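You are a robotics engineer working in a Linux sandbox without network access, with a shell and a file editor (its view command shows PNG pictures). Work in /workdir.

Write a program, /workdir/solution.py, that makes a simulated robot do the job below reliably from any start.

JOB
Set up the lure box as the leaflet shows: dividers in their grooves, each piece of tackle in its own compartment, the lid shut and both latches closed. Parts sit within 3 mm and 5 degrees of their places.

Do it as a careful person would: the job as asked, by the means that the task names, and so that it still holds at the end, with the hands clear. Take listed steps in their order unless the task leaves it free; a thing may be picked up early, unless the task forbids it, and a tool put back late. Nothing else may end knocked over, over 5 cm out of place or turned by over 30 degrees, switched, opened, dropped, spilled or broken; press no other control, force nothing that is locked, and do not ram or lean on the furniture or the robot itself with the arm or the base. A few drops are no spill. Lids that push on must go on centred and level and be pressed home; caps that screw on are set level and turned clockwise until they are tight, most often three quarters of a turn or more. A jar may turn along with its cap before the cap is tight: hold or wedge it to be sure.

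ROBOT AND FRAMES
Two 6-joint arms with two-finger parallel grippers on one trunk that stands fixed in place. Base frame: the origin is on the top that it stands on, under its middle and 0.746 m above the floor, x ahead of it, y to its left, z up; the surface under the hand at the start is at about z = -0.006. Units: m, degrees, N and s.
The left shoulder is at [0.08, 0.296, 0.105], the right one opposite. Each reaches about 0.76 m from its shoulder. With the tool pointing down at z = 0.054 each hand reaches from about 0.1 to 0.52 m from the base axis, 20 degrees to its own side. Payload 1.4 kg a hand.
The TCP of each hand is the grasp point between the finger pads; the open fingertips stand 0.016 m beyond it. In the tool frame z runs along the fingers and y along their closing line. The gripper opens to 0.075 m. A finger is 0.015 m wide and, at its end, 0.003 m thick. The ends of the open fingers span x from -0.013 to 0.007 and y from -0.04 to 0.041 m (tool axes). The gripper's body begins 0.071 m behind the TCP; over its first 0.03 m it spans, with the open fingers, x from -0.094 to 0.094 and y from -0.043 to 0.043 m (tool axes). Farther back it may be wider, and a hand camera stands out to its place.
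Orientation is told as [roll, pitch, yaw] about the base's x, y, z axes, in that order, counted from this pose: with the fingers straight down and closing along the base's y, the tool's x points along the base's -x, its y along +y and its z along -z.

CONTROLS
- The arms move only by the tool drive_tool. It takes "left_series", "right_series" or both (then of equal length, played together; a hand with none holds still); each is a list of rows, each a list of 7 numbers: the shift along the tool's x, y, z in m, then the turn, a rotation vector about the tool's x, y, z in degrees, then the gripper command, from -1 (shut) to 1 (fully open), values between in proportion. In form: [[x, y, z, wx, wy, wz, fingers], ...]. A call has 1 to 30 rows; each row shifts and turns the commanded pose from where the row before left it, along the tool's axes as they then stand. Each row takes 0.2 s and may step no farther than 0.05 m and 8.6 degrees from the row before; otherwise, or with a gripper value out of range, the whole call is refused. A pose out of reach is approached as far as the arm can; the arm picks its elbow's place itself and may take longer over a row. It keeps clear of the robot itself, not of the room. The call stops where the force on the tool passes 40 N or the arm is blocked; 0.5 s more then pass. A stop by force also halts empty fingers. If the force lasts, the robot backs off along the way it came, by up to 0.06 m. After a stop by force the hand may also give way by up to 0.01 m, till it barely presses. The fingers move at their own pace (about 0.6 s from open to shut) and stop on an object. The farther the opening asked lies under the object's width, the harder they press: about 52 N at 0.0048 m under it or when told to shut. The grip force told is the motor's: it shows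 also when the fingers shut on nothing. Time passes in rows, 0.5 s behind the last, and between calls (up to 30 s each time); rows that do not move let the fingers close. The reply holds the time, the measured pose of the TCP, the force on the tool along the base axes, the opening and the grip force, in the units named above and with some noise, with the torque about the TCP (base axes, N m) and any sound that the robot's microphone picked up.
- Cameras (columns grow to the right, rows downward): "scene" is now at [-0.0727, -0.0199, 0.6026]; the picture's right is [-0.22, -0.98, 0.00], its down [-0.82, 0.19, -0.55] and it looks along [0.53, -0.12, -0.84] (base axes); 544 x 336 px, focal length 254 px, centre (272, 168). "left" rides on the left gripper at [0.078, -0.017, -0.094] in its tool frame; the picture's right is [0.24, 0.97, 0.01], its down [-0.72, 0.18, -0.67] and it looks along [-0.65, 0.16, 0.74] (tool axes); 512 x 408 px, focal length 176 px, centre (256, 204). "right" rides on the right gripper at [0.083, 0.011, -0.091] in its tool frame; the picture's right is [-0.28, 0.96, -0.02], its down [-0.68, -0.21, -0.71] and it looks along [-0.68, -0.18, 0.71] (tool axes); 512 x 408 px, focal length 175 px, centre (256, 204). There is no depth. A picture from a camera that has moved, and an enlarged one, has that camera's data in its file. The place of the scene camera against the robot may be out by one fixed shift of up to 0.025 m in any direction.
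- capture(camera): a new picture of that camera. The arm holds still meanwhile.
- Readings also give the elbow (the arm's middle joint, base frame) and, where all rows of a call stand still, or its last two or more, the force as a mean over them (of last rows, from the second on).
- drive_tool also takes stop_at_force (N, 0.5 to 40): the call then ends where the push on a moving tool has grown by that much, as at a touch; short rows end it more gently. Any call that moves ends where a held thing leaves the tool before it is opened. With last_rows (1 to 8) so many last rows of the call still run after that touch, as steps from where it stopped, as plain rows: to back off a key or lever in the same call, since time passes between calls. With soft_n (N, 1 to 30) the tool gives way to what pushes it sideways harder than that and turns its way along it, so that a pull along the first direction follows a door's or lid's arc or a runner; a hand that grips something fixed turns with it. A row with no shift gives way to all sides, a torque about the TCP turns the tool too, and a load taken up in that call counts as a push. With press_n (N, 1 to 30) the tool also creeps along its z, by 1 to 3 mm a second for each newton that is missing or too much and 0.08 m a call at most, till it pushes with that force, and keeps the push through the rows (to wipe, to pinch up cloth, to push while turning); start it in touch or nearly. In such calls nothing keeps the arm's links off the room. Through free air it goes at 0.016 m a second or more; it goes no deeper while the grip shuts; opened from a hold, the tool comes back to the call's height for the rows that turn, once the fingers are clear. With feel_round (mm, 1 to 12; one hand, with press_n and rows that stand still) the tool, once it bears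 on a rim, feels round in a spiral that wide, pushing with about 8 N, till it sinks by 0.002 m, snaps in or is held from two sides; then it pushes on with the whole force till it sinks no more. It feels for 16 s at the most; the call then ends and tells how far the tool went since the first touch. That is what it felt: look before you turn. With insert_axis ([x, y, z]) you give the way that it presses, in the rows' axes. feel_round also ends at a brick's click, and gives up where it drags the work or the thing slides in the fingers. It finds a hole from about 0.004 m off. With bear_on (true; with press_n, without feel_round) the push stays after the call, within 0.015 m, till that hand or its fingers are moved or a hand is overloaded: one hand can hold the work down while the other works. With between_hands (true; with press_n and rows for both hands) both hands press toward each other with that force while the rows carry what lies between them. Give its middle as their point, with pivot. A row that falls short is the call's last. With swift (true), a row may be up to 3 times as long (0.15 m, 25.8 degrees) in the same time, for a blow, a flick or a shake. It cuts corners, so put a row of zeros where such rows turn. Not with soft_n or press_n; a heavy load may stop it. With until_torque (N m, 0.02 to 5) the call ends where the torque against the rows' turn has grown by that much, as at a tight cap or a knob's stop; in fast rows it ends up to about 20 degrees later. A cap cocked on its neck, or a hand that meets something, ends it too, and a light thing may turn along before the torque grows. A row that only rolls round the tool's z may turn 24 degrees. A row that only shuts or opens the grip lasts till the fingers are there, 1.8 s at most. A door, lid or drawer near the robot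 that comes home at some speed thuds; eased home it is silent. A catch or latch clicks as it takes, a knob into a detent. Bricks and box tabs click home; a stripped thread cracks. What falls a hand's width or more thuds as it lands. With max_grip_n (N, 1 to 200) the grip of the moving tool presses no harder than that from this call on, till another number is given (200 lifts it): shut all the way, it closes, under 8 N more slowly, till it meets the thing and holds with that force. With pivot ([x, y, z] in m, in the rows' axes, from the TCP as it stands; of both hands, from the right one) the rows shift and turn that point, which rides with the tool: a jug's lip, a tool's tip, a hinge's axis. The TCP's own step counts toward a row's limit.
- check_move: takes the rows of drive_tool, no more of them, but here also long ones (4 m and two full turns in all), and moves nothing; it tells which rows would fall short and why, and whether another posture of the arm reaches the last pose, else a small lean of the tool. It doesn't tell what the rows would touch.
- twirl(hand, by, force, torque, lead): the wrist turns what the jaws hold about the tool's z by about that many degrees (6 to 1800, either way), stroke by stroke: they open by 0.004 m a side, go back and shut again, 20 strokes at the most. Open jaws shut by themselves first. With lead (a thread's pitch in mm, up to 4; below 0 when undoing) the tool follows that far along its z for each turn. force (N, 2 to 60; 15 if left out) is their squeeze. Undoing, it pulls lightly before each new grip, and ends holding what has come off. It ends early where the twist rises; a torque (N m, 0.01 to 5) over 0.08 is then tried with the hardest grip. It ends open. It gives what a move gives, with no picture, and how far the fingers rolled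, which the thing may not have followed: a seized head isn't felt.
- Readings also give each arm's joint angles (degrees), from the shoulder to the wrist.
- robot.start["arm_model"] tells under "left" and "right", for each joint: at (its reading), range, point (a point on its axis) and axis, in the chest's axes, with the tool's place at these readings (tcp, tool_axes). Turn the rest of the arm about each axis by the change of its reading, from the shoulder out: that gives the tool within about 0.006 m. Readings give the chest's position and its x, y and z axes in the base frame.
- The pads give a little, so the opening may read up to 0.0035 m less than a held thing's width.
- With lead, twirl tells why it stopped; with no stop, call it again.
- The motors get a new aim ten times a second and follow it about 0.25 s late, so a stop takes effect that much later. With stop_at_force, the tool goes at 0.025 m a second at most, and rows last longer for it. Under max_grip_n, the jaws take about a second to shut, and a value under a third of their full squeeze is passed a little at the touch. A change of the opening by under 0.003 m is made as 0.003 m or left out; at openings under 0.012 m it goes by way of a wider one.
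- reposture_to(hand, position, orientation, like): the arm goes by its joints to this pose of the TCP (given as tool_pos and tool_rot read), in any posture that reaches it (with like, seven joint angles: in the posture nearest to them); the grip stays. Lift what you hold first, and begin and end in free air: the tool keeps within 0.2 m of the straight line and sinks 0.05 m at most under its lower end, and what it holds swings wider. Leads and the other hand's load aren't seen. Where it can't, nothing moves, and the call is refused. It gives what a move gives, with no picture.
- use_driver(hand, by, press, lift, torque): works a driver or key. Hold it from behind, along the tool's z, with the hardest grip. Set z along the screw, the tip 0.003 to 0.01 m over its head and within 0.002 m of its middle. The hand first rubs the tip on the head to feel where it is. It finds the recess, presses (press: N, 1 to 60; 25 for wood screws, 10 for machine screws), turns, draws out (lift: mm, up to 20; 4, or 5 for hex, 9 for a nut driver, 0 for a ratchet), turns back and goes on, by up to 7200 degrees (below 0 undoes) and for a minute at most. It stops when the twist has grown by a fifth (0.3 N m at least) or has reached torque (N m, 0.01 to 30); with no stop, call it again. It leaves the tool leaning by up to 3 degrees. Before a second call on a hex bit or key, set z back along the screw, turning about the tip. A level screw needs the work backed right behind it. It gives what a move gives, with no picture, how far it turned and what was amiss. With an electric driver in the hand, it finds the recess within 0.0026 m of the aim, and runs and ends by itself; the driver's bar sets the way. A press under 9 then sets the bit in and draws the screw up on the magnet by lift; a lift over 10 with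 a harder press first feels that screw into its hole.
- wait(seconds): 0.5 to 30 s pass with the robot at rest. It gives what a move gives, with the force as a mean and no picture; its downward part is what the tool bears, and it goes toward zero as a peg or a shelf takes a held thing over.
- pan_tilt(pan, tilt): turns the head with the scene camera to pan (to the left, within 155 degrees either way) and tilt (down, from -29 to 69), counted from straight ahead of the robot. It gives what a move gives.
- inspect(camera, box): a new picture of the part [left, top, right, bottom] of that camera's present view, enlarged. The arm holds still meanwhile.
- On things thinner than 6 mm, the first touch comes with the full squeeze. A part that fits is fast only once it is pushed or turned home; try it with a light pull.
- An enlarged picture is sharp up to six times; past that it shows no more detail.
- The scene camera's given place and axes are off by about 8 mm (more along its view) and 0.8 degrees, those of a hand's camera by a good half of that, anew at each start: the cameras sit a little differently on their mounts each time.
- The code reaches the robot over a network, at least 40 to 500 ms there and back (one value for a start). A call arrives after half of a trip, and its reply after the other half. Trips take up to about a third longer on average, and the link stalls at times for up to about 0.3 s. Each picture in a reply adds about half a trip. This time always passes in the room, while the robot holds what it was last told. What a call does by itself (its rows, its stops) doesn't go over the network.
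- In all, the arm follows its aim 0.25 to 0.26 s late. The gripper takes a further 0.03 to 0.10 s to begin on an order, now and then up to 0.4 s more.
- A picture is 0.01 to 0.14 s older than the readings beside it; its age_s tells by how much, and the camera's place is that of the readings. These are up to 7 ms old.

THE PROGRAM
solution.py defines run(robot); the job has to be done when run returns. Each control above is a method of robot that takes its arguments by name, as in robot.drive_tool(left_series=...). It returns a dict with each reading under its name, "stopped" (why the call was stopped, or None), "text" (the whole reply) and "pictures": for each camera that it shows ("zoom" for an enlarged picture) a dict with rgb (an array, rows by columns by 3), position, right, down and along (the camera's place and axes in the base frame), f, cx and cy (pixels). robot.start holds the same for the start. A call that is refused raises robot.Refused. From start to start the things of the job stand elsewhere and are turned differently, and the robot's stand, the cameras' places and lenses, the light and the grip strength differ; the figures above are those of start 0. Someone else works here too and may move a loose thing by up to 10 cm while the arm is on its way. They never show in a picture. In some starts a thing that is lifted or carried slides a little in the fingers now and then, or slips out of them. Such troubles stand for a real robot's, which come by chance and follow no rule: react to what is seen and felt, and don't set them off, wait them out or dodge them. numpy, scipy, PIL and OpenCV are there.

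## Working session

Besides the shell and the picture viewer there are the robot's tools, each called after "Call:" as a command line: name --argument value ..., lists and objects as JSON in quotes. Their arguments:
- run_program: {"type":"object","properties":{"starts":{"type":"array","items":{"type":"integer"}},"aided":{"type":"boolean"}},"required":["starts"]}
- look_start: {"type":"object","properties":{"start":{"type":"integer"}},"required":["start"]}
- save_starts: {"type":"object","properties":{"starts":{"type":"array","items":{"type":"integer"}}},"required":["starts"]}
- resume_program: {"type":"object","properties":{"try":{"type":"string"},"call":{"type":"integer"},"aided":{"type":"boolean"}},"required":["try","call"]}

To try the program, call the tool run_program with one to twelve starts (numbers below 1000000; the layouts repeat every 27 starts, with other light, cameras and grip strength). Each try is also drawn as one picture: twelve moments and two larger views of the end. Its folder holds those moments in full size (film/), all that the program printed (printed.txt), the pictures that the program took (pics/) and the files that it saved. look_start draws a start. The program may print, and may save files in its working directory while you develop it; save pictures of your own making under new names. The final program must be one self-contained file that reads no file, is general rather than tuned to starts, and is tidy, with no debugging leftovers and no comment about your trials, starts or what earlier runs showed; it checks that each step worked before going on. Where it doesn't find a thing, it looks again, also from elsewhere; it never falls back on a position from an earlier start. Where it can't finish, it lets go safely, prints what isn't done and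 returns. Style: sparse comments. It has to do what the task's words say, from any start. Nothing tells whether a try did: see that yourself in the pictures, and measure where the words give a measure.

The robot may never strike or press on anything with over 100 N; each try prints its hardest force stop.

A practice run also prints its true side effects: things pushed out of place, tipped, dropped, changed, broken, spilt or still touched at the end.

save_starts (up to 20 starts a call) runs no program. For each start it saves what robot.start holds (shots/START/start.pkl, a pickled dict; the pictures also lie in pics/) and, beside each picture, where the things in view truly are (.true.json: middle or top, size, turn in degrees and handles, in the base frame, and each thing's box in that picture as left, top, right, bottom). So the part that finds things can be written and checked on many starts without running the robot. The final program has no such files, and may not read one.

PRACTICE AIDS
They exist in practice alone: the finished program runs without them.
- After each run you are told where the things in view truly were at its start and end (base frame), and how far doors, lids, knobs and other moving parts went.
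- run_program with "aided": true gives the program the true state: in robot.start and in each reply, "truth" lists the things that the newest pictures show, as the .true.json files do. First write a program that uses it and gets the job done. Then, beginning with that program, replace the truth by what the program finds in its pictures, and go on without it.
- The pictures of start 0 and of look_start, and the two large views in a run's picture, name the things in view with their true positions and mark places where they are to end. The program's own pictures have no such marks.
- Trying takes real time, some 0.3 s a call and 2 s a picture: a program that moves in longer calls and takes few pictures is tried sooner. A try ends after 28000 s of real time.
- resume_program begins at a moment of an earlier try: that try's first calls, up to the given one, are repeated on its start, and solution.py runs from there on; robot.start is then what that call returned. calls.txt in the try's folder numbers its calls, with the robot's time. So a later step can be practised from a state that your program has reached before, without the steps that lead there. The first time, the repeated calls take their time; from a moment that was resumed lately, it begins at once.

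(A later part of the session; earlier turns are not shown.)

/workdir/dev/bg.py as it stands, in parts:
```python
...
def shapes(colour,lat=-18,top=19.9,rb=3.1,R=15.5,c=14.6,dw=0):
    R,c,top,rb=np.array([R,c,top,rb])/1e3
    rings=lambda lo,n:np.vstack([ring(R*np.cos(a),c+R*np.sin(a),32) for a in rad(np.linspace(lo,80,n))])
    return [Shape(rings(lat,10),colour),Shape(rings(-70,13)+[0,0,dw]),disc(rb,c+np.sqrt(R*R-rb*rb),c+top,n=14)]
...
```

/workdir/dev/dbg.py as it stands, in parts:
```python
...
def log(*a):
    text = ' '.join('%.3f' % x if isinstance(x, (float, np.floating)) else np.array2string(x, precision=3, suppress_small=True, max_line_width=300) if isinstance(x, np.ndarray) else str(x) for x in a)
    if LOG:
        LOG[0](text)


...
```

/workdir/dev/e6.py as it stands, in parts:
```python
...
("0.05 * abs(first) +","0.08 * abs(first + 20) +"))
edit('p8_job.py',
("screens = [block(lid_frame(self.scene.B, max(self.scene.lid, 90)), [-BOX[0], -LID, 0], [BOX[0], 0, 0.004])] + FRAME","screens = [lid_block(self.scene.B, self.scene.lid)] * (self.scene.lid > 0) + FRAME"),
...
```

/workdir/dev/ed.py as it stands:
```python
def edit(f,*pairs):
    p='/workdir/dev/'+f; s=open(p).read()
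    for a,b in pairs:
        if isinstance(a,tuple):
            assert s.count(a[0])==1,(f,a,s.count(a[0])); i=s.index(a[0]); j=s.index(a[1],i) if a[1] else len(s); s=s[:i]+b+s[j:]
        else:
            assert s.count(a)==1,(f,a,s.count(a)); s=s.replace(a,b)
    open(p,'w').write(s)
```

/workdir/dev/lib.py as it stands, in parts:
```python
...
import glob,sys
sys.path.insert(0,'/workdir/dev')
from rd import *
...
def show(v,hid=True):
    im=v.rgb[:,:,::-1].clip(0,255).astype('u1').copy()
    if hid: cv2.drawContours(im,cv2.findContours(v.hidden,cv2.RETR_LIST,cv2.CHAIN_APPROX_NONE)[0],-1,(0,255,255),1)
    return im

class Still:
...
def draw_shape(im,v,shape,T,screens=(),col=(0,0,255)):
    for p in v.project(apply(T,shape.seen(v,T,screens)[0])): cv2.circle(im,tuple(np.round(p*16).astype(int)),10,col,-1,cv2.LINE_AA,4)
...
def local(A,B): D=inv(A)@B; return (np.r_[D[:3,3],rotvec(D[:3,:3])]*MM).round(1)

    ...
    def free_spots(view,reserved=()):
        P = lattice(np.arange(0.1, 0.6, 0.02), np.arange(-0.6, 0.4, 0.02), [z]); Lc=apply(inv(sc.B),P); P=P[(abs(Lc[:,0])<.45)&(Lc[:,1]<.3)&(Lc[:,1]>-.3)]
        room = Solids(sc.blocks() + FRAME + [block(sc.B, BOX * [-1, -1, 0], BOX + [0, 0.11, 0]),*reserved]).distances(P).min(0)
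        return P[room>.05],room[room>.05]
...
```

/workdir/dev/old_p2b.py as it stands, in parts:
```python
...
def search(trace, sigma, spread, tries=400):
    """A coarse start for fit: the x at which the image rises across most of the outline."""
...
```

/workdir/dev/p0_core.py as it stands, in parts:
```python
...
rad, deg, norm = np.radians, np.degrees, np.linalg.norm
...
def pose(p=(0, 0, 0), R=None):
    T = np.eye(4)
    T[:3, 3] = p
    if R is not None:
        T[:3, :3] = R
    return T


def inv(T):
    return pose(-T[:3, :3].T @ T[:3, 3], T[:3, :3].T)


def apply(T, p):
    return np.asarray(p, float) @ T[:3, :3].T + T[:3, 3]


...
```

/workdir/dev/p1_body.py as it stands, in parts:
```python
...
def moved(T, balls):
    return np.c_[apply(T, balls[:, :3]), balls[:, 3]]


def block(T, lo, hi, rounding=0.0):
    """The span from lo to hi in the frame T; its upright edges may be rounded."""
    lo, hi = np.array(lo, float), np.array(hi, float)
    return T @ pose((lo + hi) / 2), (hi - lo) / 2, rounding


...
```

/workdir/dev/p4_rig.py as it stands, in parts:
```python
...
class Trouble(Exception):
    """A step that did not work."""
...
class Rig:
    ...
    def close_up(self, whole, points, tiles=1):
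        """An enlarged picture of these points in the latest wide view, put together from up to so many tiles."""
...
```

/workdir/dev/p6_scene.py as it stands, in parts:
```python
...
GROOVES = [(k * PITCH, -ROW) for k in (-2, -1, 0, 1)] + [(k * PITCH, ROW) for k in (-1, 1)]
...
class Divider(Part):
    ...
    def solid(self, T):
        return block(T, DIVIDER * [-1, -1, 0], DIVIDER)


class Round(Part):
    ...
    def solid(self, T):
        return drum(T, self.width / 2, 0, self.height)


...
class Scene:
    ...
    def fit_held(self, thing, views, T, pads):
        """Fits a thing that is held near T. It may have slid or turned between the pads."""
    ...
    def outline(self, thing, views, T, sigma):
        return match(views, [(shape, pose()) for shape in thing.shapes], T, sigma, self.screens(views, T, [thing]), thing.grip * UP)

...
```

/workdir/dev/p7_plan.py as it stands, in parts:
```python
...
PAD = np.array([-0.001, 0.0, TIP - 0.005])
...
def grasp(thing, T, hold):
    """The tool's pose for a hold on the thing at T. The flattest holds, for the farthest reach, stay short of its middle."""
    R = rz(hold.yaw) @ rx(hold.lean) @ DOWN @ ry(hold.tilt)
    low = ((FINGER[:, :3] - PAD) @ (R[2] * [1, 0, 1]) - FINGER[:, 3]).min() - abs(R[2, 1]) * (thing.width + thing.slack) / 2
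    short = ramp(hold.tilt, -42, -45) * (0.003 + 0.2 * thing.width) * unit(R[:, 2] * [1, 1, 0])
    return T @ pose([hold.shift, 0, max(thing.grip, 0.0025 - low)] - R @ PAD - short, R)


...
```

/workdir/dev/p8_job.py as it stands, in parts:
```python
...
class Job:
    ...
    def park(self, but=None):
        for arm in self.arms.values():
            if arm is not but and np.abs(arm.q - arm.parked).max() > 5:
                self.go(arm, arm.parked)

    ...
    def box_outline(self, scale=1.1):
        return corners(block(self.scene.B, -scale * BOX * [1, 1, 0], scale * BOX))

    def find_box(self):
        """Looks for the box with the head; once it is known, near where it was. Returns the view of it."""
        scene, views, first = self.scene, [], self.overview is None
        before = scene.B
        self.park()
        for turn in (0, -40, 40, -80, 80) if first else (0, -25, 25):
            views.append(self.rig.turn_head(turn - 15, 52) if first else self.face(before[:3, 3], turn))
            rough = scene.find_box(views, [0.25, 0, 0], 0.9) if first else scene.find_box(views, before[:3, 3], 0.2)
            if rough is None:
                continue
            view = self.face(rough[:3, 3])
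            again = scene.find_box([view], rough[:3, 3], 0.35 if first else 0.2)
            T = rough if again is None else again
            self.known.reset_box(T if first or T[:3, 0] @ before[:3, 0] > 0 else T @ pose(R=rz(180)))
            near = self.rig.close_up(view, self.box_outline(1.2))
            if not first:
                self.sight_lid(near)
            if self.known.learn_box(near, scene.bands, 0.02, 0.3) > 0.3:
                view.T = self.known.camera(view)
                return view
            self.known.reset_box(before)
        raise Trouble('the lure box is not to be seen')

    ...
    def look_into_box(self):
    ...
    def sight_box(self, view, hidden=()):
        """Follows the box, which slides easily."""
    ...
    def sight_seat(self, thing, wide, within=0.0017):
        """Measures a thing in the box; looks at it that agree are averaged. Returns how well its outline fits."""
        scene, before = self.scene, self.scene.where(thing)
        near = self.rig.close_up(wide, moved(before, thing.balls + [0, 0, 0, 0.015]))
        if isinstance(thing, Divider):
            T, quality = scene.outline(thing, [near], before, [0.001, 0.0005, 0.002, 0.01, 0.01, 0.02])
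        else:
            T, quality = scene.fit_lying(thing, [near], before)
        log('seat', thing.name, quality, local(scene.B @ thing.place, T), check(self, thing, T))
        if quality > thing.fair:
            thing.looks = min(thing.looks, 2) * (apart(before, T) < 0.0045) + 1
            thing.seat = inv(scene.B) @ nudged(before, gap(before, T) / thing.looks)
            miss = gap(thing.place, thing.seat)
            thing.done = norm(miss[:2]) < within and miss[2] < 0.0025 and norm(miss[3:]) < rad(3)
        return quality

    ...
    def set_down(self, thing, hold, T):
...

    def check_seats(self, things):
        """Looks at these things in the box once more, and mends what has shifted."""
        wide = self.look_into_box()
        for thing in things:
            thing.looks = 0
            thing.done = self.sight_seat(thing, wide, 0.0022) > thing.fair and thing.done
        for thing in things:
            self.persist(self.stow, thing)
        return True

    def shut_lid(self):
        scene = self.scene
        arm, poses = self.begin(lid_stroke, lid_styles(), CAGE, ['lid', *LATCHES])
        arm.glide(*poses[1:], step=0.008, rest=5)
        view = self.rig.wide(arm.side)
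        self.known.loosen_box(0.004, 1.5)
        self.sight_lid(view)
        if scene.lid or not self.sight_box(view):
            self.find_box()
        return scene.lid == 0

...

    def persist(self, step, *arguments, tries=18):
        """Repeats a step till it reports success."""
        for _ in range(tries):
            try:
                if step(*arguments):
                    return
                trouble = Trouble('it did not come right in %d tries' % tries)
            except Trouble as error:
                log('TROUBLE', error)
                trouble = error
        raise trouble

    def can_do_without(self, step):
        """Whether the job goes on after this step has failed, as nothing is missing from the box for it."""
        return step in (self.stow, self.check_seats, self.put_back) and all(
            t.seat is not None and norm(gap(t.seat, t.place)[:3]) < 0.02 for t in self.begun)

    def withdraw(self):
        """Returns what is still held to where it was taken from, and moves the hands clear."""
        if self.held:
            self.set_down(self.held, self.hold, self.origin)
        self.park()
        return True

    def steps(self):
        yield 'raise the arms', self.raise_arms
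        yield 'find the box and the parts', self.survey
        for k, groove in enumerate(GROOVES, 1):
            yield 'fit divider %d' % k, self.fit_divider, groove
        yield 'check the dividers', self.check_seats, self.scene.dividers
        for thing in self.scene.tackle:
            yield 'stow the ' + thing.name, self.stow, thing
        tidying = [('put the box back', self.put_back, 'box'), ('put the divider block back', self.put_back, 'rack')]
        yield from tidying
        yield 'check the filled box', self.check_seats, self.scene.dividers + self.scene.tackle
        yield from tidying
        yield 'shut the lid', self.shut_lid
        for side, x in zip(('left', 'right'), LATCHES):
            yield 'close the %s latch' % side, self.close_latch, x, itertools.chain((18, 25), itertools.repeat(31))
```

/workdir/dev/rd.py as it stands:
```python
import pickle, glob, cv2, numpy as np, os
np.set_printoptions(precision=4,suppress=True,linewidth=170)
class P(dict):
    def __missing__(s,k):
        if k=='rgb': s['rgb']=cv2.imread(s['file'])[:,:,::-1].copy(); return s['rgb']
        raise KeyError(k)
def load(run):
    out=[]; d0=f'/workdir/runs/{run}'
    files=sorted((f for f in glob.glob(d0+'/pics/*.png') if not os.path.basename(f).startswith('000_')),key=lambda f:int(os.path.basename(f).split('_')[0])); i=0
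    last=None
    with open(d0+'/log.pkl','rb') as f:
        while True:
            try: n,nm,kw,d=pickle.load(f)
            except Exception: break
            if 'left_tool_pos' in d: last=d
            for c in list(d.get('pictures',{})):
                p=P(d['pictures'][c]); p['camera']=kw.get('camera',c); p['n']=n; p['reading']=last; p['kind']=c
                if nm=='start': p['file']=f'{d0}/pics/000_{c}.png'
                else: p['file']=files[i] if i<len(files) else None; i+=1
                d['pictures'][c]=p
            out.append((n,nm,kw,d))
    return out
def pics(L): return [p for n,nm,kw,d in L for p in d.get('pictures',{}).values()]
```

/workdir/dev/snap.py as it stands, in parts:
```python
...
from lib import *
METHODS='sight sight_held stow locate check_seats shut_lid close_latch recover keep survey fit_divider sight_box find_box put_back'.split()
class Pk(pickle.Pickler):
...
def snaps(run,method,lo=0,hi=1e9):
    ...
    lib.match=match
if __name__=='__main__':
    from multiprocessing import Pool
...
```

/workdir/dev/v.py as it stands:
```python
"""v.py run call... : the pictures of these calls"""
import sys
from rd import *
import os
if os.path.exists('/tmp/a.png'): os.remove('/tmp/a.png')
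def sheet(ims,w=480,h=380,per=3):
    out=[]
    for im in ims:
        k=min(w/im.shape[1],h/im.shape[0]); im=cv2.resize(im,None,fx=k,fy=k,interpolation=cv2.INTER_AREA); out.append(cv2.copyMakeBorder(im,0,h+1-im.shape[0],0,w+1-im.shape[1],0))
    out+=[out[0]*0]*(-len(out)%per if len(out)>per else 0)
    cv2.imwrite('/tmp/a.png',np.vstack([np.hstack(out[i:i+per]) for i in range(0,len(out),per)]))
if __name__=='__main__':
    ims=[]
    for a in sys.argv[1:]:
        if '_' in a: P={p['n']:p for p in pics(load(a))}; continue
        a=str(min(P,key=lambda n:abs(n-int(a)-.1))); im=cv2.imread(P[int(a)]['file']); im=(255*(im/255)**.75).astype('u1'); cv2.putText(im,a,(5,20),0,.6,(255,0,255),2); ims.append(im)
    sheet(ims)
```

```bash
cd /workdir && cat > dev/k41.py <<'E'
import glob,re,collections
for f in sorted(glob.glob('/workdir/runs/0[3-5]*/out.txt')):
    step=None; tr=[]; out=[]
    def flush(failed):
        if not tr: return
        best=1;cur=1;w=tr[0]
        for a,b in zip(tr,tr[1:]):
            cur=cur+1 if a==b else 1
            if cur>best: best,w=cur,b
        if best>=3: print(f.split('/')[3],step,'n',len(tr),'streak',best,w[:60],'FAILED' if failed else 'ok')
    failed=False
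    for l in open(f):
        m=re.search(r'== (.*)',l)
        if m: flush(failed); step=m.group(1); tr=[]; failed=False
        m=re.search(r'TROUBLE (.*)',l)
        if m: tr.append(m.group(1))
        if 'FAILED' in l: failed=True
    flush(failed)
E
python3 dev/k41.py
```

```text
030_start111 close the left latch n 6 streak 6 there is no free way for the right arm FAILED
030_start111 close the right latch n 4 streak 4 the lure box is not to be seen FAILED
030_start114 close the left latch n 4 streak 4 the lure box is not to be seen FAILED
030_start121 shut the lid n 5 streak 5 the lure box is not to be seen FAILED
030_start121 close the left latch n 6 streak 6 the lure box is not to be seen FAILED
030_start121 close the right latch n 6 streak 6 the lure box is not to be seen FAILED
031_start111 close the left latch n 4 streak 4 there is no free way for the right arm ok
031_start113 find the box and the parts n 6 streak 6 the lure box is not to be seen FAILED
034_start216 stow the yellow bobber n 6 streak 6 there is no free way for the right arm ok
034_start216 stow the blue crankbait n 12 streak 6 the blue crankbait does not go into its place FAILED
034_start218 fit divider 6 n 11 streak 11 the fingers did not get hold of the divider FAILED
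034_start219 move the hands clear n 12 streak 12 there is no free way for the right arm FAILED
034_start222 stow the blue crankbait n 6 streak 6 the blue crankbait is not where it was ok
034_start223 stow the white crankbait n 12 streak 12 the white crankbait is not where it was FAILED
034_start225 stow the red bobber n 8 streak 8 the red bobber is not to be seen ok
034_start225 stow the white crankbait n 12 streak 11 the white crankbait is out of reach FAILED
035_start227 stow the white crankbait n 6 streak 5 the fingers did not get hold of the white crankbait ok
035_start228 stow the swivel tub n 11 streak 11 the swivel tub is not where it was FAILED
035_start229 fit divider 1 n 12 streak 5 the fingers did not get hold of the divider FAILED
035_start231 stow the orange crankbait n 12 streak 11 the orange crankbait is out of reach FAILED
035_start232 stow the split shot tub n 12 streak 12 the fingers did not get hold of the split shot tub FAILED
037_start242 stow the yellow bobber n 11 streak 10 the yellow bobber is not to be seen FAILED
038_start216 stow the yellow bobber n 11 streak 9 there is no free way for the right arm FAILED
038_start216 move the hands clear n 12 streak 12 there is no free way for the right arm FAILED
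038_start217 fit divider 2 n 12 streak 12 the divider is out of reach FAILED
038_start219 stow the blue crankbait n 11 streak 11 the blue crankbait is not where it was FAILED
038_start221 fit divider 6 n 12 streak 12 the divider is out of reach FAILED
038_start225 put the box back n 3 streak 3 the fingers did not get hold of the box ok
039_start219 stow the blue crankbait n 12 streak 11 the blue crankbait does not come down onto the table FAILED
039_start219 move the hands clear n 5 streak 5 the blue crankbait does not come down onto the table ok
039_start266 stow the red bobber n 12 streak 12 the red bobber is out of reach FAILED
040_start304 stow the yellow bobber n 11 streak 6 the yellow bobber is out of reach FAILED
040_start307 stow the orange crankbait n 12 streak 12 there is no free way for the right arm FAILED
040_start307 move the hands clear n 12 streak 12 there is no free way for the right arm FAILED
041_start302 stow the red bobber n 11 streak 11 the red bobber is not where it was FAILED
041_start420 stow the orange crankbait n 12 streak 12 the orange crankbait is not to be seen FAILED
041_start421 stow the white crankbait n 12 streak 11 the white crankbait is out of reach FAILED
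042_start302 check the filled box n 13 streak 13 the divider is out of reach ok
042_start307 stow the yellow bobber n 5 streak 5 the yellow bobber is not where it was ok
042_start426 stow the yellow bobber n 12 streak 12 the yellow bobber is not where it was FAILED
043_start420 stow red bobber n 4 streak 4 the red bobber is not where it was ok
043_start420 stow yellow bobber n 12 streak 3 the yellow bobber is not where it was FAILED
043_start423 stow red bobber n 12 streak 12 the red bobber is not where it was FAILED
043_start424 stow red bobber n 12 streak 12 the red bobber is not where it was FAILED
043_start424 stow yellow bobber n 3 streak 3 the yellow bobber is not where it was ok
046_start427 fit divider 3 n 12 streak 11 the fingers did not get hold of the rack FAILED
046_start430 stow the orange crankbait n 3 streak 3 the orange crankbait is not where it was ok
046_start430 check the filled box n 13 streak 13 the divider is out of reach ok
046_start435 stow the blue crankbait n 9 streak 6 the blue crankbait is not where it was FAILED
048_start427 stow white crankbait 1 n 10 streak 6 the white crankbait is out of reach FAILED
048_start428 stow orange crankbait -2 n 3 streak 3 the orange crankbait is not where it was FAILED
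048_start428 stow white crankbait 1 n 7 streak 7 the white crankbait is not where it was FAILED
048_start436 stow blue crankbait -2 n 9 streak 9 the blue crankbait is not where it was FAILED
049_start437 stow the orange crankbait n 12 streak 12 the orange crankbait is out of reach FAILED
049_start445 fit divider 1 n 12 streak 8 the divider is out of reach FAILED
056_start445 fit divider 5 n 17 streak 17 the divider does not go into its place FAILED
056_start445 move the hands clear n 18 streak 18 the divider does not come down onto the table FAILED
056_start447 check the filled box n 342 streak 342 the divider is out of reach FAILED
056_start450 check the filled box n 266 streak 266 the divider is out of reach ok
```

```bash
cd /workdir && cat > /tmp/e.py <<'E'
import sys; sys.path.insert(0,'/workdir/dev')
from ed import edit
edit('p8_job.py',
("miss[2] < 0.0025 and","miss[2] < 0.004 and"),
(("    def check_seats(self, things):","    def shut_lid"),'''    def check_seats(self, things):
        """Looks at these things in the box once more."""
        wide = self.look_into_box()
        for thing in things:
            thing.looks = 0
            thing.done = self.sight_seat(thing, wide, 0.0022) > thing.fair and thing.done
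        return True

'''),
(("    def persist(self","    def can_do_without"),'''    def persist(self, step, *arguments):
        """Repeats a step till it reports success. It gives up sooner where the same trouble keeps coming."""
        troubles = ['it does not come right']
        for _ in range(18):
            try:
                if step(*arguments):
                    return
            except Trouble as trouble:
                log('TROUBLE', trouble)
                troubles.append(str(trouble))
                if troubles[-9:] == troubles[-1:] * 9:
                    break
        raise Trouble(troubles[-1])

'''),
(("    def withdraw(self):","        self.park()\n        return True\n\n    def steps"),'''    def withdraw(self):
        """Returns what is still held to where it was taken from, or else to a bare place, and moves the hands clear."""
        if self.held:
            T, spots = self.origin, self.scene.free_spots(self.overview)[0]
            self.origin = pose(min(spots, key=lambda p: norm(p - T[:3, 3]), default=T[:3, 3]), T[:3, :3])
            self.set_down(self.held, self.hold, T)
'''),
(("    def steps(self):","        yield 'shut the lid'"),'''    def checking(self, what, things):
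        yield 'check ' + what, self.check_seats, things
        for thing in things:
            if thing.seat is not None and not thing.done:
                yield 'set the %s straight' % thing.name, self.stow, thing

    def steps(self):
        yield 'raise the arms', self.raise_arms
        yield 'find the box and the parts', self.survey
        for k, groove in enumerate(GROOVES, 1):
            yield 'fit divider %d' % k, self.fit_divider, groove
        yield from self.checking('the dividers', self.scene.dividers)
        for thing in self.scene.tackle:
            yield 'stow the ' + thing.name, self.stow, thing
        tidying = [('put the box back', self.put_back, 'box'), ('put the divider block back', self.put_back, 'rack')]
        yield from tidying
        yield from self.checking('the filled box', self.scene.dividers + self.scene.tackle)
        yield from tidying
'''))
E
python3 /tmp/e.py; cat dev/lib.py | head -40; cat dev/r10.py; cat dev/dbg.py | head -60
```

```text
from scipy.optimize import least_squares
import glob,sys
sys.path.insert(0,'/workdir/dev')
from rd import *
from mont import mont
import truth
exec(compile(''.join(open(f).read() for f in sorted(glob.glob('/workdir/dev/p[0-9]*_*.py'))+['/workdir/dev/dbg.py']),'parts','exec'))

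def rect(v,o,a,b,ra,rb,s=5000,gamma=0.6):
    A,Bb=np.meshgrid(np.arange(ra[0],ra[1],1/s),np.arange(rb[1],rb[0],-1/s))
    im=(255*(sample(v.rgb,v.project(np.array(o)+A[...,None]*np.array(a)+Bb[...,None]*np.array(b)))[:,:,::-1]/255)**gamma).astype('u1').copy()
    st=0.01 if s<9000 else 0.005
    for i in range(int(np.ceil(ra[0]/st)),int(ra[1]/st)+1):
        x=int(round((i*st-ra[0])*s)); cv2.putText(im,'%d'%round(i*st*1e3),(x-8,10),0,0.35,(0,0,255))
        for j in range(int(np.ceil(rb[0]/st)),int(rb[1]/st)+1):
            y=int(round((rb[1]-j*st)*s)); cv2.circle(im,(x,y),1,(0,255,255),-1); cv2.putText(im,'%d'%round(j*st*1e3),(0,y+3),0,0.35,(0,0,255))
    return im

def plot(series,w=400,h=220,title=''):
    im=np.full((h,w,3),255,np.uint8); X=np.concatenate([s[0] for s in series]); Y=np.concatenate([s[1] for s in series])
    x0,x1,y0,y1=X.min(),X.max()+1e-9,Y.min(),Y.max()+1e-9; f=lambda x,y:(int(40+(x-x0)/(x1-x0)*(w-50)),int(h-18-(y-y0)/(y1-y0)*(h-36)))
    if y0<0<y1: cv2.line(im,f(x0,0),f(x1,0),(200,200,200))
    for s,c in zip(series,[(255,0,0),(0,0,255),(0,150,0),(0,150,200),(200,0,200),(0,0,0)]*9):
        for a in zip(*s): cv2.circle(im,f(*a),2,c,-1)
    for t,p in (('%.2f'%y0,(0,h-18)),('%.2f'%y1,(0,22)),('%.2f'%x0,(40,h-3)),('%.2f'%x1,(w-45,h-3)),(title,(60,11))): cv2.putText(im,t,p,0,0.38,(0,0,0))
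    return im


class Replay:
    """feeds a logged run's replies back in order"""
    class Refused(Exception): pass
    class End(Exception): pass
    def __init__(s,run,strict=True):
        s.L=[e for e in load(run) if not e[1].startswith('note:')]; s.start=s.L[0][3]; s.i=0; s.strict=strict
    def note(s,*a,**k): pass
    def __getattr__(s,name):
        def call(**kw):
            s.i+=1
            if s.i>=len(s.L): raise s.End()
            n,nm,k,d=s.L[s.i]


JOB, plain_run = [], run


def run(robot):
    import time; t0=time.time()
    robot = Logged(robot) if type(robot).__name__!='Replay' else robot
    try:
        plain_run(robot); job=JOB[0]
        job.rig.close_up(job.face(job.scene.B[:3,3]),job.box_outline())
    except Exception as e:
        if type(e).__name__=='End': raise
        import traceback; log(traceback.format_exc()); print(traceback.format_exc()[-400:])
    print('END',round(time.time()-t0),round(time.process_time()),__import__('resource').getrusage(0).ru_maxrss//1000)


MM = np.array([1e3] * 3 + [57.3] * 3)
LOG = []


def local(A, B):
    D = inv(A) @ B
    return (np.r_[D[:3, 3], rotvec(D[:3, :3])] * MM).round(1)


def log(*a):
    text = ' '.join('%.3f' % x if isinstance(x, (float, np.floating)) else np.array2string(x, precision=3, suppress_small=True, max_line_width=300) if isinstance(x, np.ndarray) else str(x) for x in a)
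    if LOG:
        LOG[0](text)


def true_pose(t):
    return pose([*t['centre'][:2], t['foot_top_z'][0]], rz(t['yaw']))


def check(job, thing, T):
    """estimate minus truth, in the box's axes"""
    TT = getattr(job.rig.robot, 'seen_truth', None)
    if not isinstance(TT, dict) or 'box' not in TT:
        return ''
    word = thing.name.split()[-1]
    Bt = true_pose(TT['box']) @ pose([0, 0.0035, 0])
    B = job.scene.B
    c = apply(T, [0, 0, getattr(thing, 'height', 0.039) / 2])
    e = [(((c - B[:3, 3]) - (t['centre'] - Bt[:3, 3])) @ B[:3, :3] * 1e3, t) for t in TT['now'] if t['name'].endswith(word)]
    if not e:
        return 'truth: none'
    e, t = min(e, key=lambda a: norm(a[0]))
    return 'est-truth %s yaw %.1f tilt %s' % (e.round(1), wrap(yaw_of(T) - t['yaw'], 180 if thing.alike else 360) if word in ('divider', 'crankbait') else 0, t.get('tilt'))
```

```bash
cd /workdir && cat > dev/k42.py <<'E'
from snap import *
from multiprocessing import Pool
def one(run):
    out=[]
    try:
      for i,job,(th,hold,ob) in snaps(run,'sight_held',0,460):
        if not isinstance(th,Divider) or not ob: continue
        arm,G=hold.arm,grasp(th,pose(),hold); before=arm.T@inv(G) if run=='056_start445' else arm.T@job.offset@inv(G)
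        try:
            near,load=moved(before, th.balls + [0, 0, 0, 0.015]),[th.solid(before)]
            wide=job.rig.wide(arm.side)
            if not job.sight_box(wide,load): continue
            v=job.rig.close_up(wide,near)
            w=job.rig.wide('scene'); R=job.rig.robot
            n=0
            while R.L[R.i+1+n][1]=='inspect': n+=1
            s=job.rig.close_up(w, np.vstack([near[:, :3], job.box_outline()]), 2 if n>1 else 1)
            ok=job.sight_box(s,load)
        except Exception as e:
            continue
        pads=arm.T@pose(PAD); sc=job.scene
        A,qa=sc.fit_held(th,[v],before,pads)
        C,qc=sc.fit_held(th,[v,s],before,pads) if ok else (A,-1)
        S,qs=sc.fit_held(th,[s],before,pads) if ok else (A,-1)
        v2=copy.copy(v); v2.hidden=np.zeros_like(v.hidden)
        old=sc.screens; blk=block(arm.T,[-0.008,-0.03,-0.09],[0.010,0.03,0.019])
        sc.screens=lambda *a: old(*a)+[blk]
        Bn,qb=sc.fit_held(th,[v2],before,pads)
        D,qd=sc.fit_held(th,[v2,s],before,pads) if ok else (Bn,-1)
        out.append((run,i,hold.tilt,*[np.r_[local(before,X)[[1,2,3]],q] for X,q in((A,qa),(Bn,qb),(C,qc),(D,qd),(S,qs))]))
        if len(out)>8: break
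    except Exception as e: print(run,repr(e)[:80])
    return out
if __name__=='__main__':
    runs=[f.split('/')[3] for f in sorted(glob.glob('/workdir/runs/0[45]*/snaps.pkl'))]
    with Pool(2,maxtasksperchild=1) as P: res=sum(P.map(one,runs,1),[])
    pickle.dump(res,open('/tmp/k42.pkl','wb')); print(len(res))
E
cd dev; time timeout 570 python3 k42.py
```

```text
218
real	2m12.234s
user	3m54.443s
sys	0m7.664s
```

```bash
cd /workdir && cat > dev/k43.py <<'E'
import pickle,numpy as np
np.set_printoptions(precision=2,suppress=True,linewidth=200)
res=pickle.load(open('/tmp/k42.pkl','rb'))
A,B,C,D,S=[np.array([r[3+k] for r in res]) for k in range(5)]
two=(S[:,3]>0.3)
print(len(res),two.sum())
for n,X in (('old hand',A),('new hand',B),('old two',C),('new two',D)):
    e=(X-S)[two]; print(n,'mean',e[:,:3].mean(0),'sd',e[:,:3].std(0),'max',np.abs(e[:,:3]).max(0),'q',X[:,3].mean())
for r,a,b,c,d,s in zip(res,A,B,C,D,S):
    if abs(a[0]-b[0])>1.0 or abs(c[0]-d[0])>0.8 or r[0]=='056_start445': print(r[0],r[1],r[2],a,b,c,d,s)
E
python3 dev/k43.py
```

```text
218 174
old hand mean [ 0.12 -0.64 -0.97] sd [2.46 1.   0.73] max [18.7  6.   2.5] q 0.6534698220844761
new hand mean [ 0.14 -0.52 -0.96] sd [2.72 0.87 0.68] max [18.6  2.6  2.2] q 0.6537261581152574
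old two mean [-0.02  0.05 -0.56] sd [2.2  0.57 0.51] max [16.7  1.8  1.9] q 0.6283735181136207
new two mean [-0.29  0.01 -0.55] sd [0.35 0.61 0.52] max [1.5 1.8 1.8] q 0.6236704253860338
040_start266 124 -36 [-0.4   0.    0.1   0.61] [-2.5   1.2  -0.5   0.55] [-2.1   1.7   0.6   0.64] [-2.2  1.7  0.2  0.6] [-2.3   2.4   0.    0.69]
040_start266 247 -36 [-0.1  -1.1   0.3   0.48] [-1.5  -0.1  -1.1   0.43] [-2.    2.5   0.2   0.55] [-1.9   2.4   0.5   0.51] [-2.1   2.5  -0.3   0.66]
040_start306 252 -36 [-5.7  -1.9   0.2   0.48] [-7.4 -0.9 -0.4  0.5] [-7.7  -0.2   0.2   0.49] [-7.8  -0.2   0.2   0.48] [-7.5 -0.2  0.   0.5]
040_start306 261 -36 [ 0.6  -1.1   0.1   0.48] [-0.7 -0.5 -0.4  0.5] [-1.   -0.1  -0.3   0.46] [-0.9  -0.2  -0.3   0.46] [-0.9   0.1  -0.5   0.49]
040_start307 235 -36 [-1.6  -1.6   0.1   0.55] [-3.   -0.4  -0.7   0.51] [-1.3  -2.1  -0.2   0.55] [-1.2 -2.   0.1  0.5] [-1.3  -2.1   0.1   0.58]
041_start307 206 -36 [1.6  0.4  0.1  0.57] [-0.5   1.8  -1.2   0.51] [-0.8   2.3   0.5   0.58] [-1.    2.9  -0.1   0.56] [-0.7   2.2   0.2   0.62]
041_start418 210 -30 [ 0.9  -0.9   0.2   0.67] [-1.1  -0.1  -1.6   0.63] [ 0.9  -0.9   0.2   0.67] [-1.1  -0.1  -1.6   0.63] [-0. -0.  0.  0.]
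041_start418 238 -36 [ 2.8  -1.    1.7   0.58] [-0.4  -0.1  -1.    0.53] [ 2.8  -1.    1.7   0.58] [-0.4  -0.1  -1.    0.53] [-0. -0.  0.  0.]
041_start418 282 -36 [ 3.6  -0.4   0.6   0.56] [ 1.7   0.6  -0.3   0.53] [ 3.6  -0.4   0.6   0.56] [ 1.7   0.6  -0.3   0.53] [-0. -0.  0.  0.]
042_start307 247 -36 [-0.2  -1.4   0.9   0.56] [-2.4  -0.2  -0.9   0.51] [-0.1  -1.1   0.1   0.58] [-0.3  -0.9  -0.1   0.54] [-0.3  -0.6  -0.1   0.62]
046_start427 93 0 [-0.9   1.   -0.5   0.27] [-0.9   1.1  -0.5   0.31] [-1.4   1.6  -0.7   0.25] [-18.3    1.9   -0.7    0.54] [-18.1    1.2   -0.2    0.58]
046_start427 102 0 [-0.7   0.9  -0.1   0.26] [-0.8  1.  -0.2  0.3] [-1.2   1.2  -0.6   0.24] [-18.     1.4   -0.3    0.55] [-17.8    0.9   -0.     0.58]
046_start427 113 0 [ 0.6   1.3  -0.    0.24] [-2.   0.7  0.2  0.3] [-2.4   1.   -0.8   0.25] [-18.3    1.3   -0.6    0.55] [-18.1    0.5   -0.5    0.58]
046_start427 124 0 [-14.3   -5.1   -0.2    0.52] [2.6  0.2  0.1  0.29] [-15.7    0.4    0.2    0.57] [-15.8    0.3    0.2    0.56] [-16.     0.9    0.5    0.63]
046_start436 197 -30 [-2.2   1.1  -0.5   0.46] [-0.9   0.3   0.1   0.46] [-0.7   0.3   0.2   0.52] [-0.7   0.3   0.1   0.52] [-0.6  0.3  0.3  0.6]
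056_start445 89 0 [-0.8   0.1  -1.3   0.73] [-0.8   0.1  -1.3   0.74] [-0.8   0.1  -1.3   0.73] [-0.8   0.1  -1.3   0.74] [-0. -0.  0.  0.]
056_start445 117 10 [-1.7  -0.1  -0.7   0.73] [-1.7   0.   -0.7   0.74] [-1.7  -0.1  -0.7   0.73] [-1.7   0.   -0.7   0.74] [-0. -0.  0.  0.]
056_start445 146 20 [-2.   -0.1  -0.1   0.68] [-2.    0.   -0.1   0.68] [-2.   -0.1  -0.1   0.68] [-2.    0.   -0.1   0.68] [-0. -0.  0.  0.]
056_start445 174 -51 [-0.7   1.2  -0.6   0.58] [-5.1   2.3  -1.    0.58] [-0.7   1.2  -0.6   0.58] [-5.1   2.3  -1.    0.58] [-0. -0.  0.  0.]
056_start445 219 -30 [6.1  0.5  1.1  0.59] [ 2.9   2.1  -0.8   0.53] [6.1  0.5  1.1  0.59] [ 2.9   2.1  -0.8   0.53] [-0. -0.  0.  0.]
056_start445 232 -30 [ 4.2   0.9  -0.3   0.65] [ 2.5   1.9  -1.1   0.57] [ 4.2   0.9  -0.3   0.65] [ 2.5   1.9  -1.1   0.57] [-0. -0.  0.  0.]
056_start445 245 -30 [ 5.    0.8  -0.4   0.68] [6.3  0.3  0.6  0.55] [ 5.    0.8  -0.4   0.68] [6.3  0.3  0.6  0.55] [-0. -0.  0.  0.]
056_start445 257 -30 [ 6.1   0.1  -0.3   0.68] [ 5.4   0.7  -0.2   0.54] [ 6.1   0.1  -0.3   0.68] [ 5.4   0.7  -0.2   0.54] [-0. -0.  0.  0.]
056_start445 269 -30 [ 4.7   1.2  -0.8   0.71] [ 5.2   1.   -0.4   0.54] [ 4.7   1.2  -0.8   0.71] [ 5.2   1.   -0.4   0.54] [-0. -0.  0.  0.]
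```

```bash
cd /workdir && cat > dev/k40.py <<'E'
from snap import *
from v import sheet
ims=[]
for i,job,(th,hold,ob) in snaps('056_start445','sight_held',170,320):
    if i not in (174,219,232,245): print(i,end=' '); continue
    arm,G=hold.arm,grasp(th,pose(),hold); before=arm.T@job.offset@inv(G); nominal=arm.T@inv(G)
    wide=job.rig.wide(arm.side); job.sight_box(wide,[th.solid(before)])
    v=job.rig.close_up(wide,moved(before, th.balls + [0, 0, 0, 0.015])); v.hidden[:]=0
    sc=job.scene; old=sc.screens; blk=block(arm.T,[-0.008,-0.03,-0.09],[0.010,0.03,0.019]); sc.screens=lambda *a: old(*a)+[blk]
    T,q=sc.fit_held(th,[v],nominal,arm.T@pose(PAD))
    print(i,hold[2:6],'before vs nominal',local(nominal,before),'cam in divider',apply(inv(before),v.T[:3,3]).round(4))
    im=show(v); draw_shape(im,v,th.shapes[0],T,[blk],(0,255,0)); draw_shape(im,v,th.shapes[0],nominal,[blk],(255,0,0)); ims.append(im)
    for dy in (-.009,-.006,-.003,0,.003,.006,.009):
        print('  %3.0f'%(dy*1e3),*['%s %.2f'%(local(nominal,S)[0:6],q) for dz in(0,) for S,q in [job.scene.outline(th,[v],nominal@pose([0,dy,dz]),[0.0006, 0.0003, 0.003, 0.03, 0.012, 0.01])]])
sheet(ims,800,640,2)
E
cd dev; python3 k40.py; grep -n "take\|held\|down\|hover\|gripped" ../runs/056_start445/out.txt | sed -n 20,60p | cut -c1-220
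```

```text
174 (-51, 0, 0, 90) before vs nominal [ 0.  -1.1 -0.3 -0.3 -0.   0. ] cam in divider [-0.0153 -0.145   0.0326]
   -9 [-0.7 -8.4  3.3  0.8  0.3 -0.6] 0.45
   -6 [-0.4 -5.7  3.1  0.3  0.2 -0.3] 0.56
   -3 [ 0.  -3.4  1.9 -0.8  0.3 -0.4] 0.55
    0 [ 0.4 -0.2  1.2 -0.4  0.1 -0.2] 0.53
    3 [ 0.7  2.8  0.4 -0.3  0.  -0. ] 0.53
    6 [ 1.1  6.  -0.3  0.2  0.   0.1] 0.52
    9 [ 1.5  9.2 -1.   0.5 -0.1  0.3] 0.55
219 (-30, 0, 0, 90) before vs nominal [-0.   1.1  1.2  0.3 -0.   0. ] cam in divider [-0.0153 -0.1316  0.083 ]
   -9 [ 0.4 -9.1 -0.3 -0.1  0.   0.2] 0.24
   -6 [-1.4 -5.9 -1.5  0.1  0.2 -0.6] 0.24
   -3 [-0.8 -2.   6.8  1.7 -0.1 -0.4] 0.45
    0 [-0.5  0.6  5.   1.   0.  -0.2] 0.52
    3 [-0.2  2.7  2.5 -0.6  0.3 -0.2] 0.53
    6 [0.3 6.4 0.1 0.8 0.  0. ] 0.51
    9 [ 0.7 10.  -2.4  2.  -0.2  0.2] 0.53
232 (-30, 0, 0, 90) before vs nominal [ 0.   5.8  0.9  1.2  0.1 -0. ] cam in divider [-0.0155 -0.1355  0.0856]
   -9 [ 0.1 -8.7 -0.5  0.7  0.1  0.2] 0.25
   -6 [-1.1 -5.3  7.5  1.2 -0.3 -0.7] 0.39
   -3 [-0.9 -2.2  6.4  1.4 -0.  -0.4] 0.48
    0 [-0.7  0.5  4.7  0.7  0.1 -0.2] 0.55
    3 [-0.3  2.5  2.  -1.   0.4 -0.3] 0.57
    6 [-0.1  5.5  0.9 -1.   0.4  0.1] 0.55
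    9 [ 0.5  9.9 -2.7  1.8 -0.1  0.2] 0.55
245 (-30, 0, 0, 90) before vs nominal [-0.1  7.9 -0.2  2.7  0.1  0.1] cam in divider [-0.0158 -0.135   0.0898]
   -9 [ 0.3 -9.3 -1.  -0.6 -0.2  0.3] 0.25
   -6 [-1.  -5.6  3.9  0.5 -0.1 -1. ] 0.31
   -3 [-0.6 -2.7  1.5  0.5 -0.2 -0.9] 0.33
    0 [-0.8 -1.   4.8 -2.1  0.1 -0.1] 0.57
    3 [-0.3  3.3  2.6  0.4 -0.3  0.1] 0.52
    6 [ 0.1  6.3  0.2  0.6 -0.3  0.3] 0.55
    9 [ 0.5  9.4 -2.1  0.9 -0.3  0.5] 0.57
257 269 280 290 302 314 87:158 263 down 0.014 None [ 0.822 -1.115  0.073] [1.8, 0.2, 3.0]
88:159 265 down 0.003 None [-0.118  0.439  0.961] [-1.0, -0.5, 2.3]
103:167 281 take divider 5.319 right (-51, 0, 0, 270) 6.108 moved [ 3.  -2.1  0.   0.   0.   0.1] 
104:172 295 gripped None 0.001 1.700 [-4.5, -12.4, 1.0]
108:179 302 held 0.577 [ 0.3  0.   1.5 -0.4 -0.1 -0.2] 
109:182 307 hover [ 0.047  0.578 44.155]
110:183 309 down 0.031 None [1.598 1.091 2.566] [-0.6, -0.6, 2.8]
111:184 311 down 0.014 None [-0.012  1.219  0.56 ] [-1.6, -0.9, 3.0]
112:185 313 down 0.003 None [0.344 1.534 0.968] [0.3, -0.7, 3.4]
129:200 340 take rack 10.175 right (-22, 0, 0, 180) 8.340 moved [-2.9  4.5  0.   0.   0.  -0.5] 
130:205 355 gripped None 0.001 59.400 [-0.7, 0.3, 1.1]
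144:211 376 take divider 9.704 right (-30, 0, 0, 270) 9.704 moved [ 1.9 -1.7 -0.   0.   0.   0.3] 
145:217 388 gripped None 0.001 1.700 [3.9, 11.9, 0.3]
149:224 396 held 0.589 [ 0.2  4.7 -0.4  0.9 -0.  -0.1] 
150:230 405 hover [-0.865 -0.254 43.591]
151:231 407 down 0.031 None [-1.482 -0.419  6.177] [0.8, -1.9, 9.9]
154:237 409 held 0.632 [ 0.1  1.6 -1.   1.4 -0.1  0.1] 
155:241 416 hover [-0.242  0.777 44.198]
156:242 418 down 0.031 None [ 0.073 -0.395  4.258] [2.8, -1.9, 9.5]
157:244 421 down 0.014 None [ 0.991  0.767 18.216] [-0.7, 0.5, 15.7]
160:250 424 held 0.691 [ 0.3  0.7 -0.3 -0.3 -0.5  0.5] 
161:254 430 hover [-0.309  0.41  44.007]
162:255 433 down 0.031 None [-0.006 -1.279  2.013] [0.2, 0.6, 5.5]
163:256 435 down 0.014 None [ 0.002 -0.538 16.997] [-2.4, -0.4, 15.8]
166:262 438 held 0.689 [ 0.1  0.7 -0.6 -0.2 -0.3  0.4] 
167:266 444 hover [ 0.562  0.302 44.393]
168:267 447 down 0.031 None [-0.736  0.323  1.297] [0.6, -1.3, 3.9]
169:268 448 down 0.014 None [ 0.255 -0.492 17.047] [-1.0, 1.0, 15.3]
172:274 451 held 0.693 [ 0.2 -0.   0.1 -0.  -0.2  0.2] 
173:277 457 hover [ 0.432 -0.142 43.282]
174:278 459 down 0.031 None [ 0.526 -0.061  1.268] [-1.5, -1.0, 4.9]
175:279 461 down 0.014 None [ 0.22  -0.272 16.88 ] [-1.5, -1.0, 16.5]
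178:285 464 held 0.666 [-0.   0.7 -0.5  0.5 -0.1  0.1] 
179:287 468 hover [-0.034 -0.001 43.42 ]
180:288 470 down 0.031 None [-0.49   0.89   1.214] [-0.7, -0.8, 3.5]
181:289 472 down 0.014 None [ 0.074  0.358 16.559] [-0.3, 0.5, 15.4]
184:295 474 held 0.673 [0.2 0.4 0.1 0.2 0.  0. ] 
185:299 481 hover [-0.185 -0.292 44.193]
186:300 484 down 0.031 None [0.291 0.119 0.819] [1.0, 0.9, 3.3]
187:301 485 down 0.014 None [ 0.916 -0.635 15.893] [-0.3, 0.1, 14.5]
190:307 488 held 0.677 [ 0.2  0.1  0.4  0.1 -0.1  0.1] 
```

View /tmp/a.png

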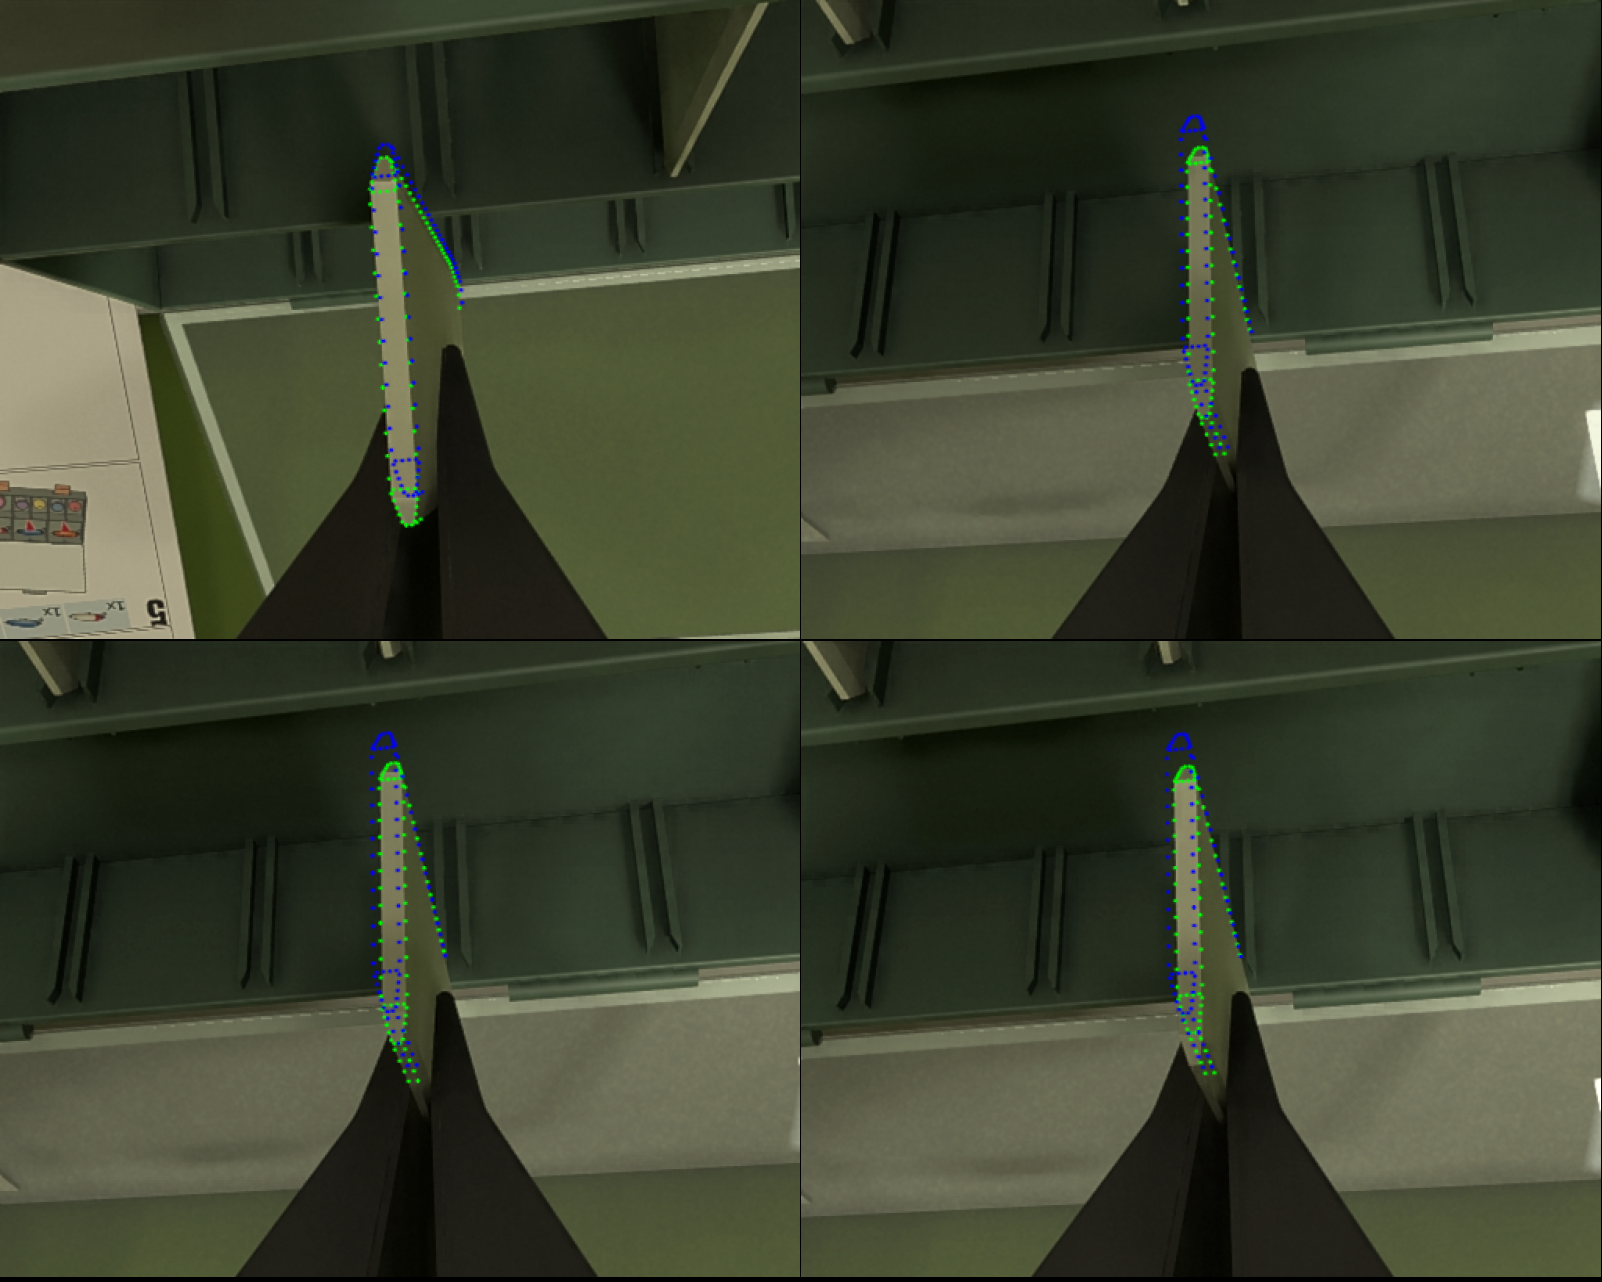

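```bash
cd /workdir && cat >> dev/k43.py <<'E'
t=np.array([r[2] for r in res])
print('---')
for lo,hi in((-60,-29),(-29,-11),(-11,11),(11,60)):
    m=two&(t>lo)&(t<=hi)&(np.abs(D[:,0])<12); print(lo,hi,m.sum(),(~two&(t>lo)&(t<=hi)).sum(),'mean',D[m,:3].mean(0),'sd',D[m,:3].std(0),'max',np.abs(D[m,:3]).max(0),'| hand-two old',(A-D)[m,0].mean().round(2),(A-D)[m,0].std().round(2),'new',(B-D)[m,0].mean().round(2),(B-D)[m,0].std().round(2))
E
python3 dev/k43.py | sed -n '/---/,$p'
```

```text
---
-60 -29 22 9 mean [-1.55  0.91  0.07] sd [1.74 1.26 0.35] max [7.8 2.9 0.9] | hand-two old 0.9 1.12 new 0.49 1.04
-29 -11 22 6 mean [-1.2   1.3  -0.45] sd [1.68 1.16 0.46] max [4.8 4.2 1.5] | hand-two old 0.13 0.59 new 0.14 0.55
-11 11 124 24 mean [-0.75  0.4  -0.63] sd [1.1  1.53 0.5 ] max [3.8 4.1 1.8] | hand-two old -0.06 0.49 new -0.07 0.49
11 60 2 5 mean [-2.15  1.5  -0.25] sd [1.25 1.3  0.15] max [3.4 2.8 0.4] | hand-two old 0.2 0.1 new 0.2 0.1
```

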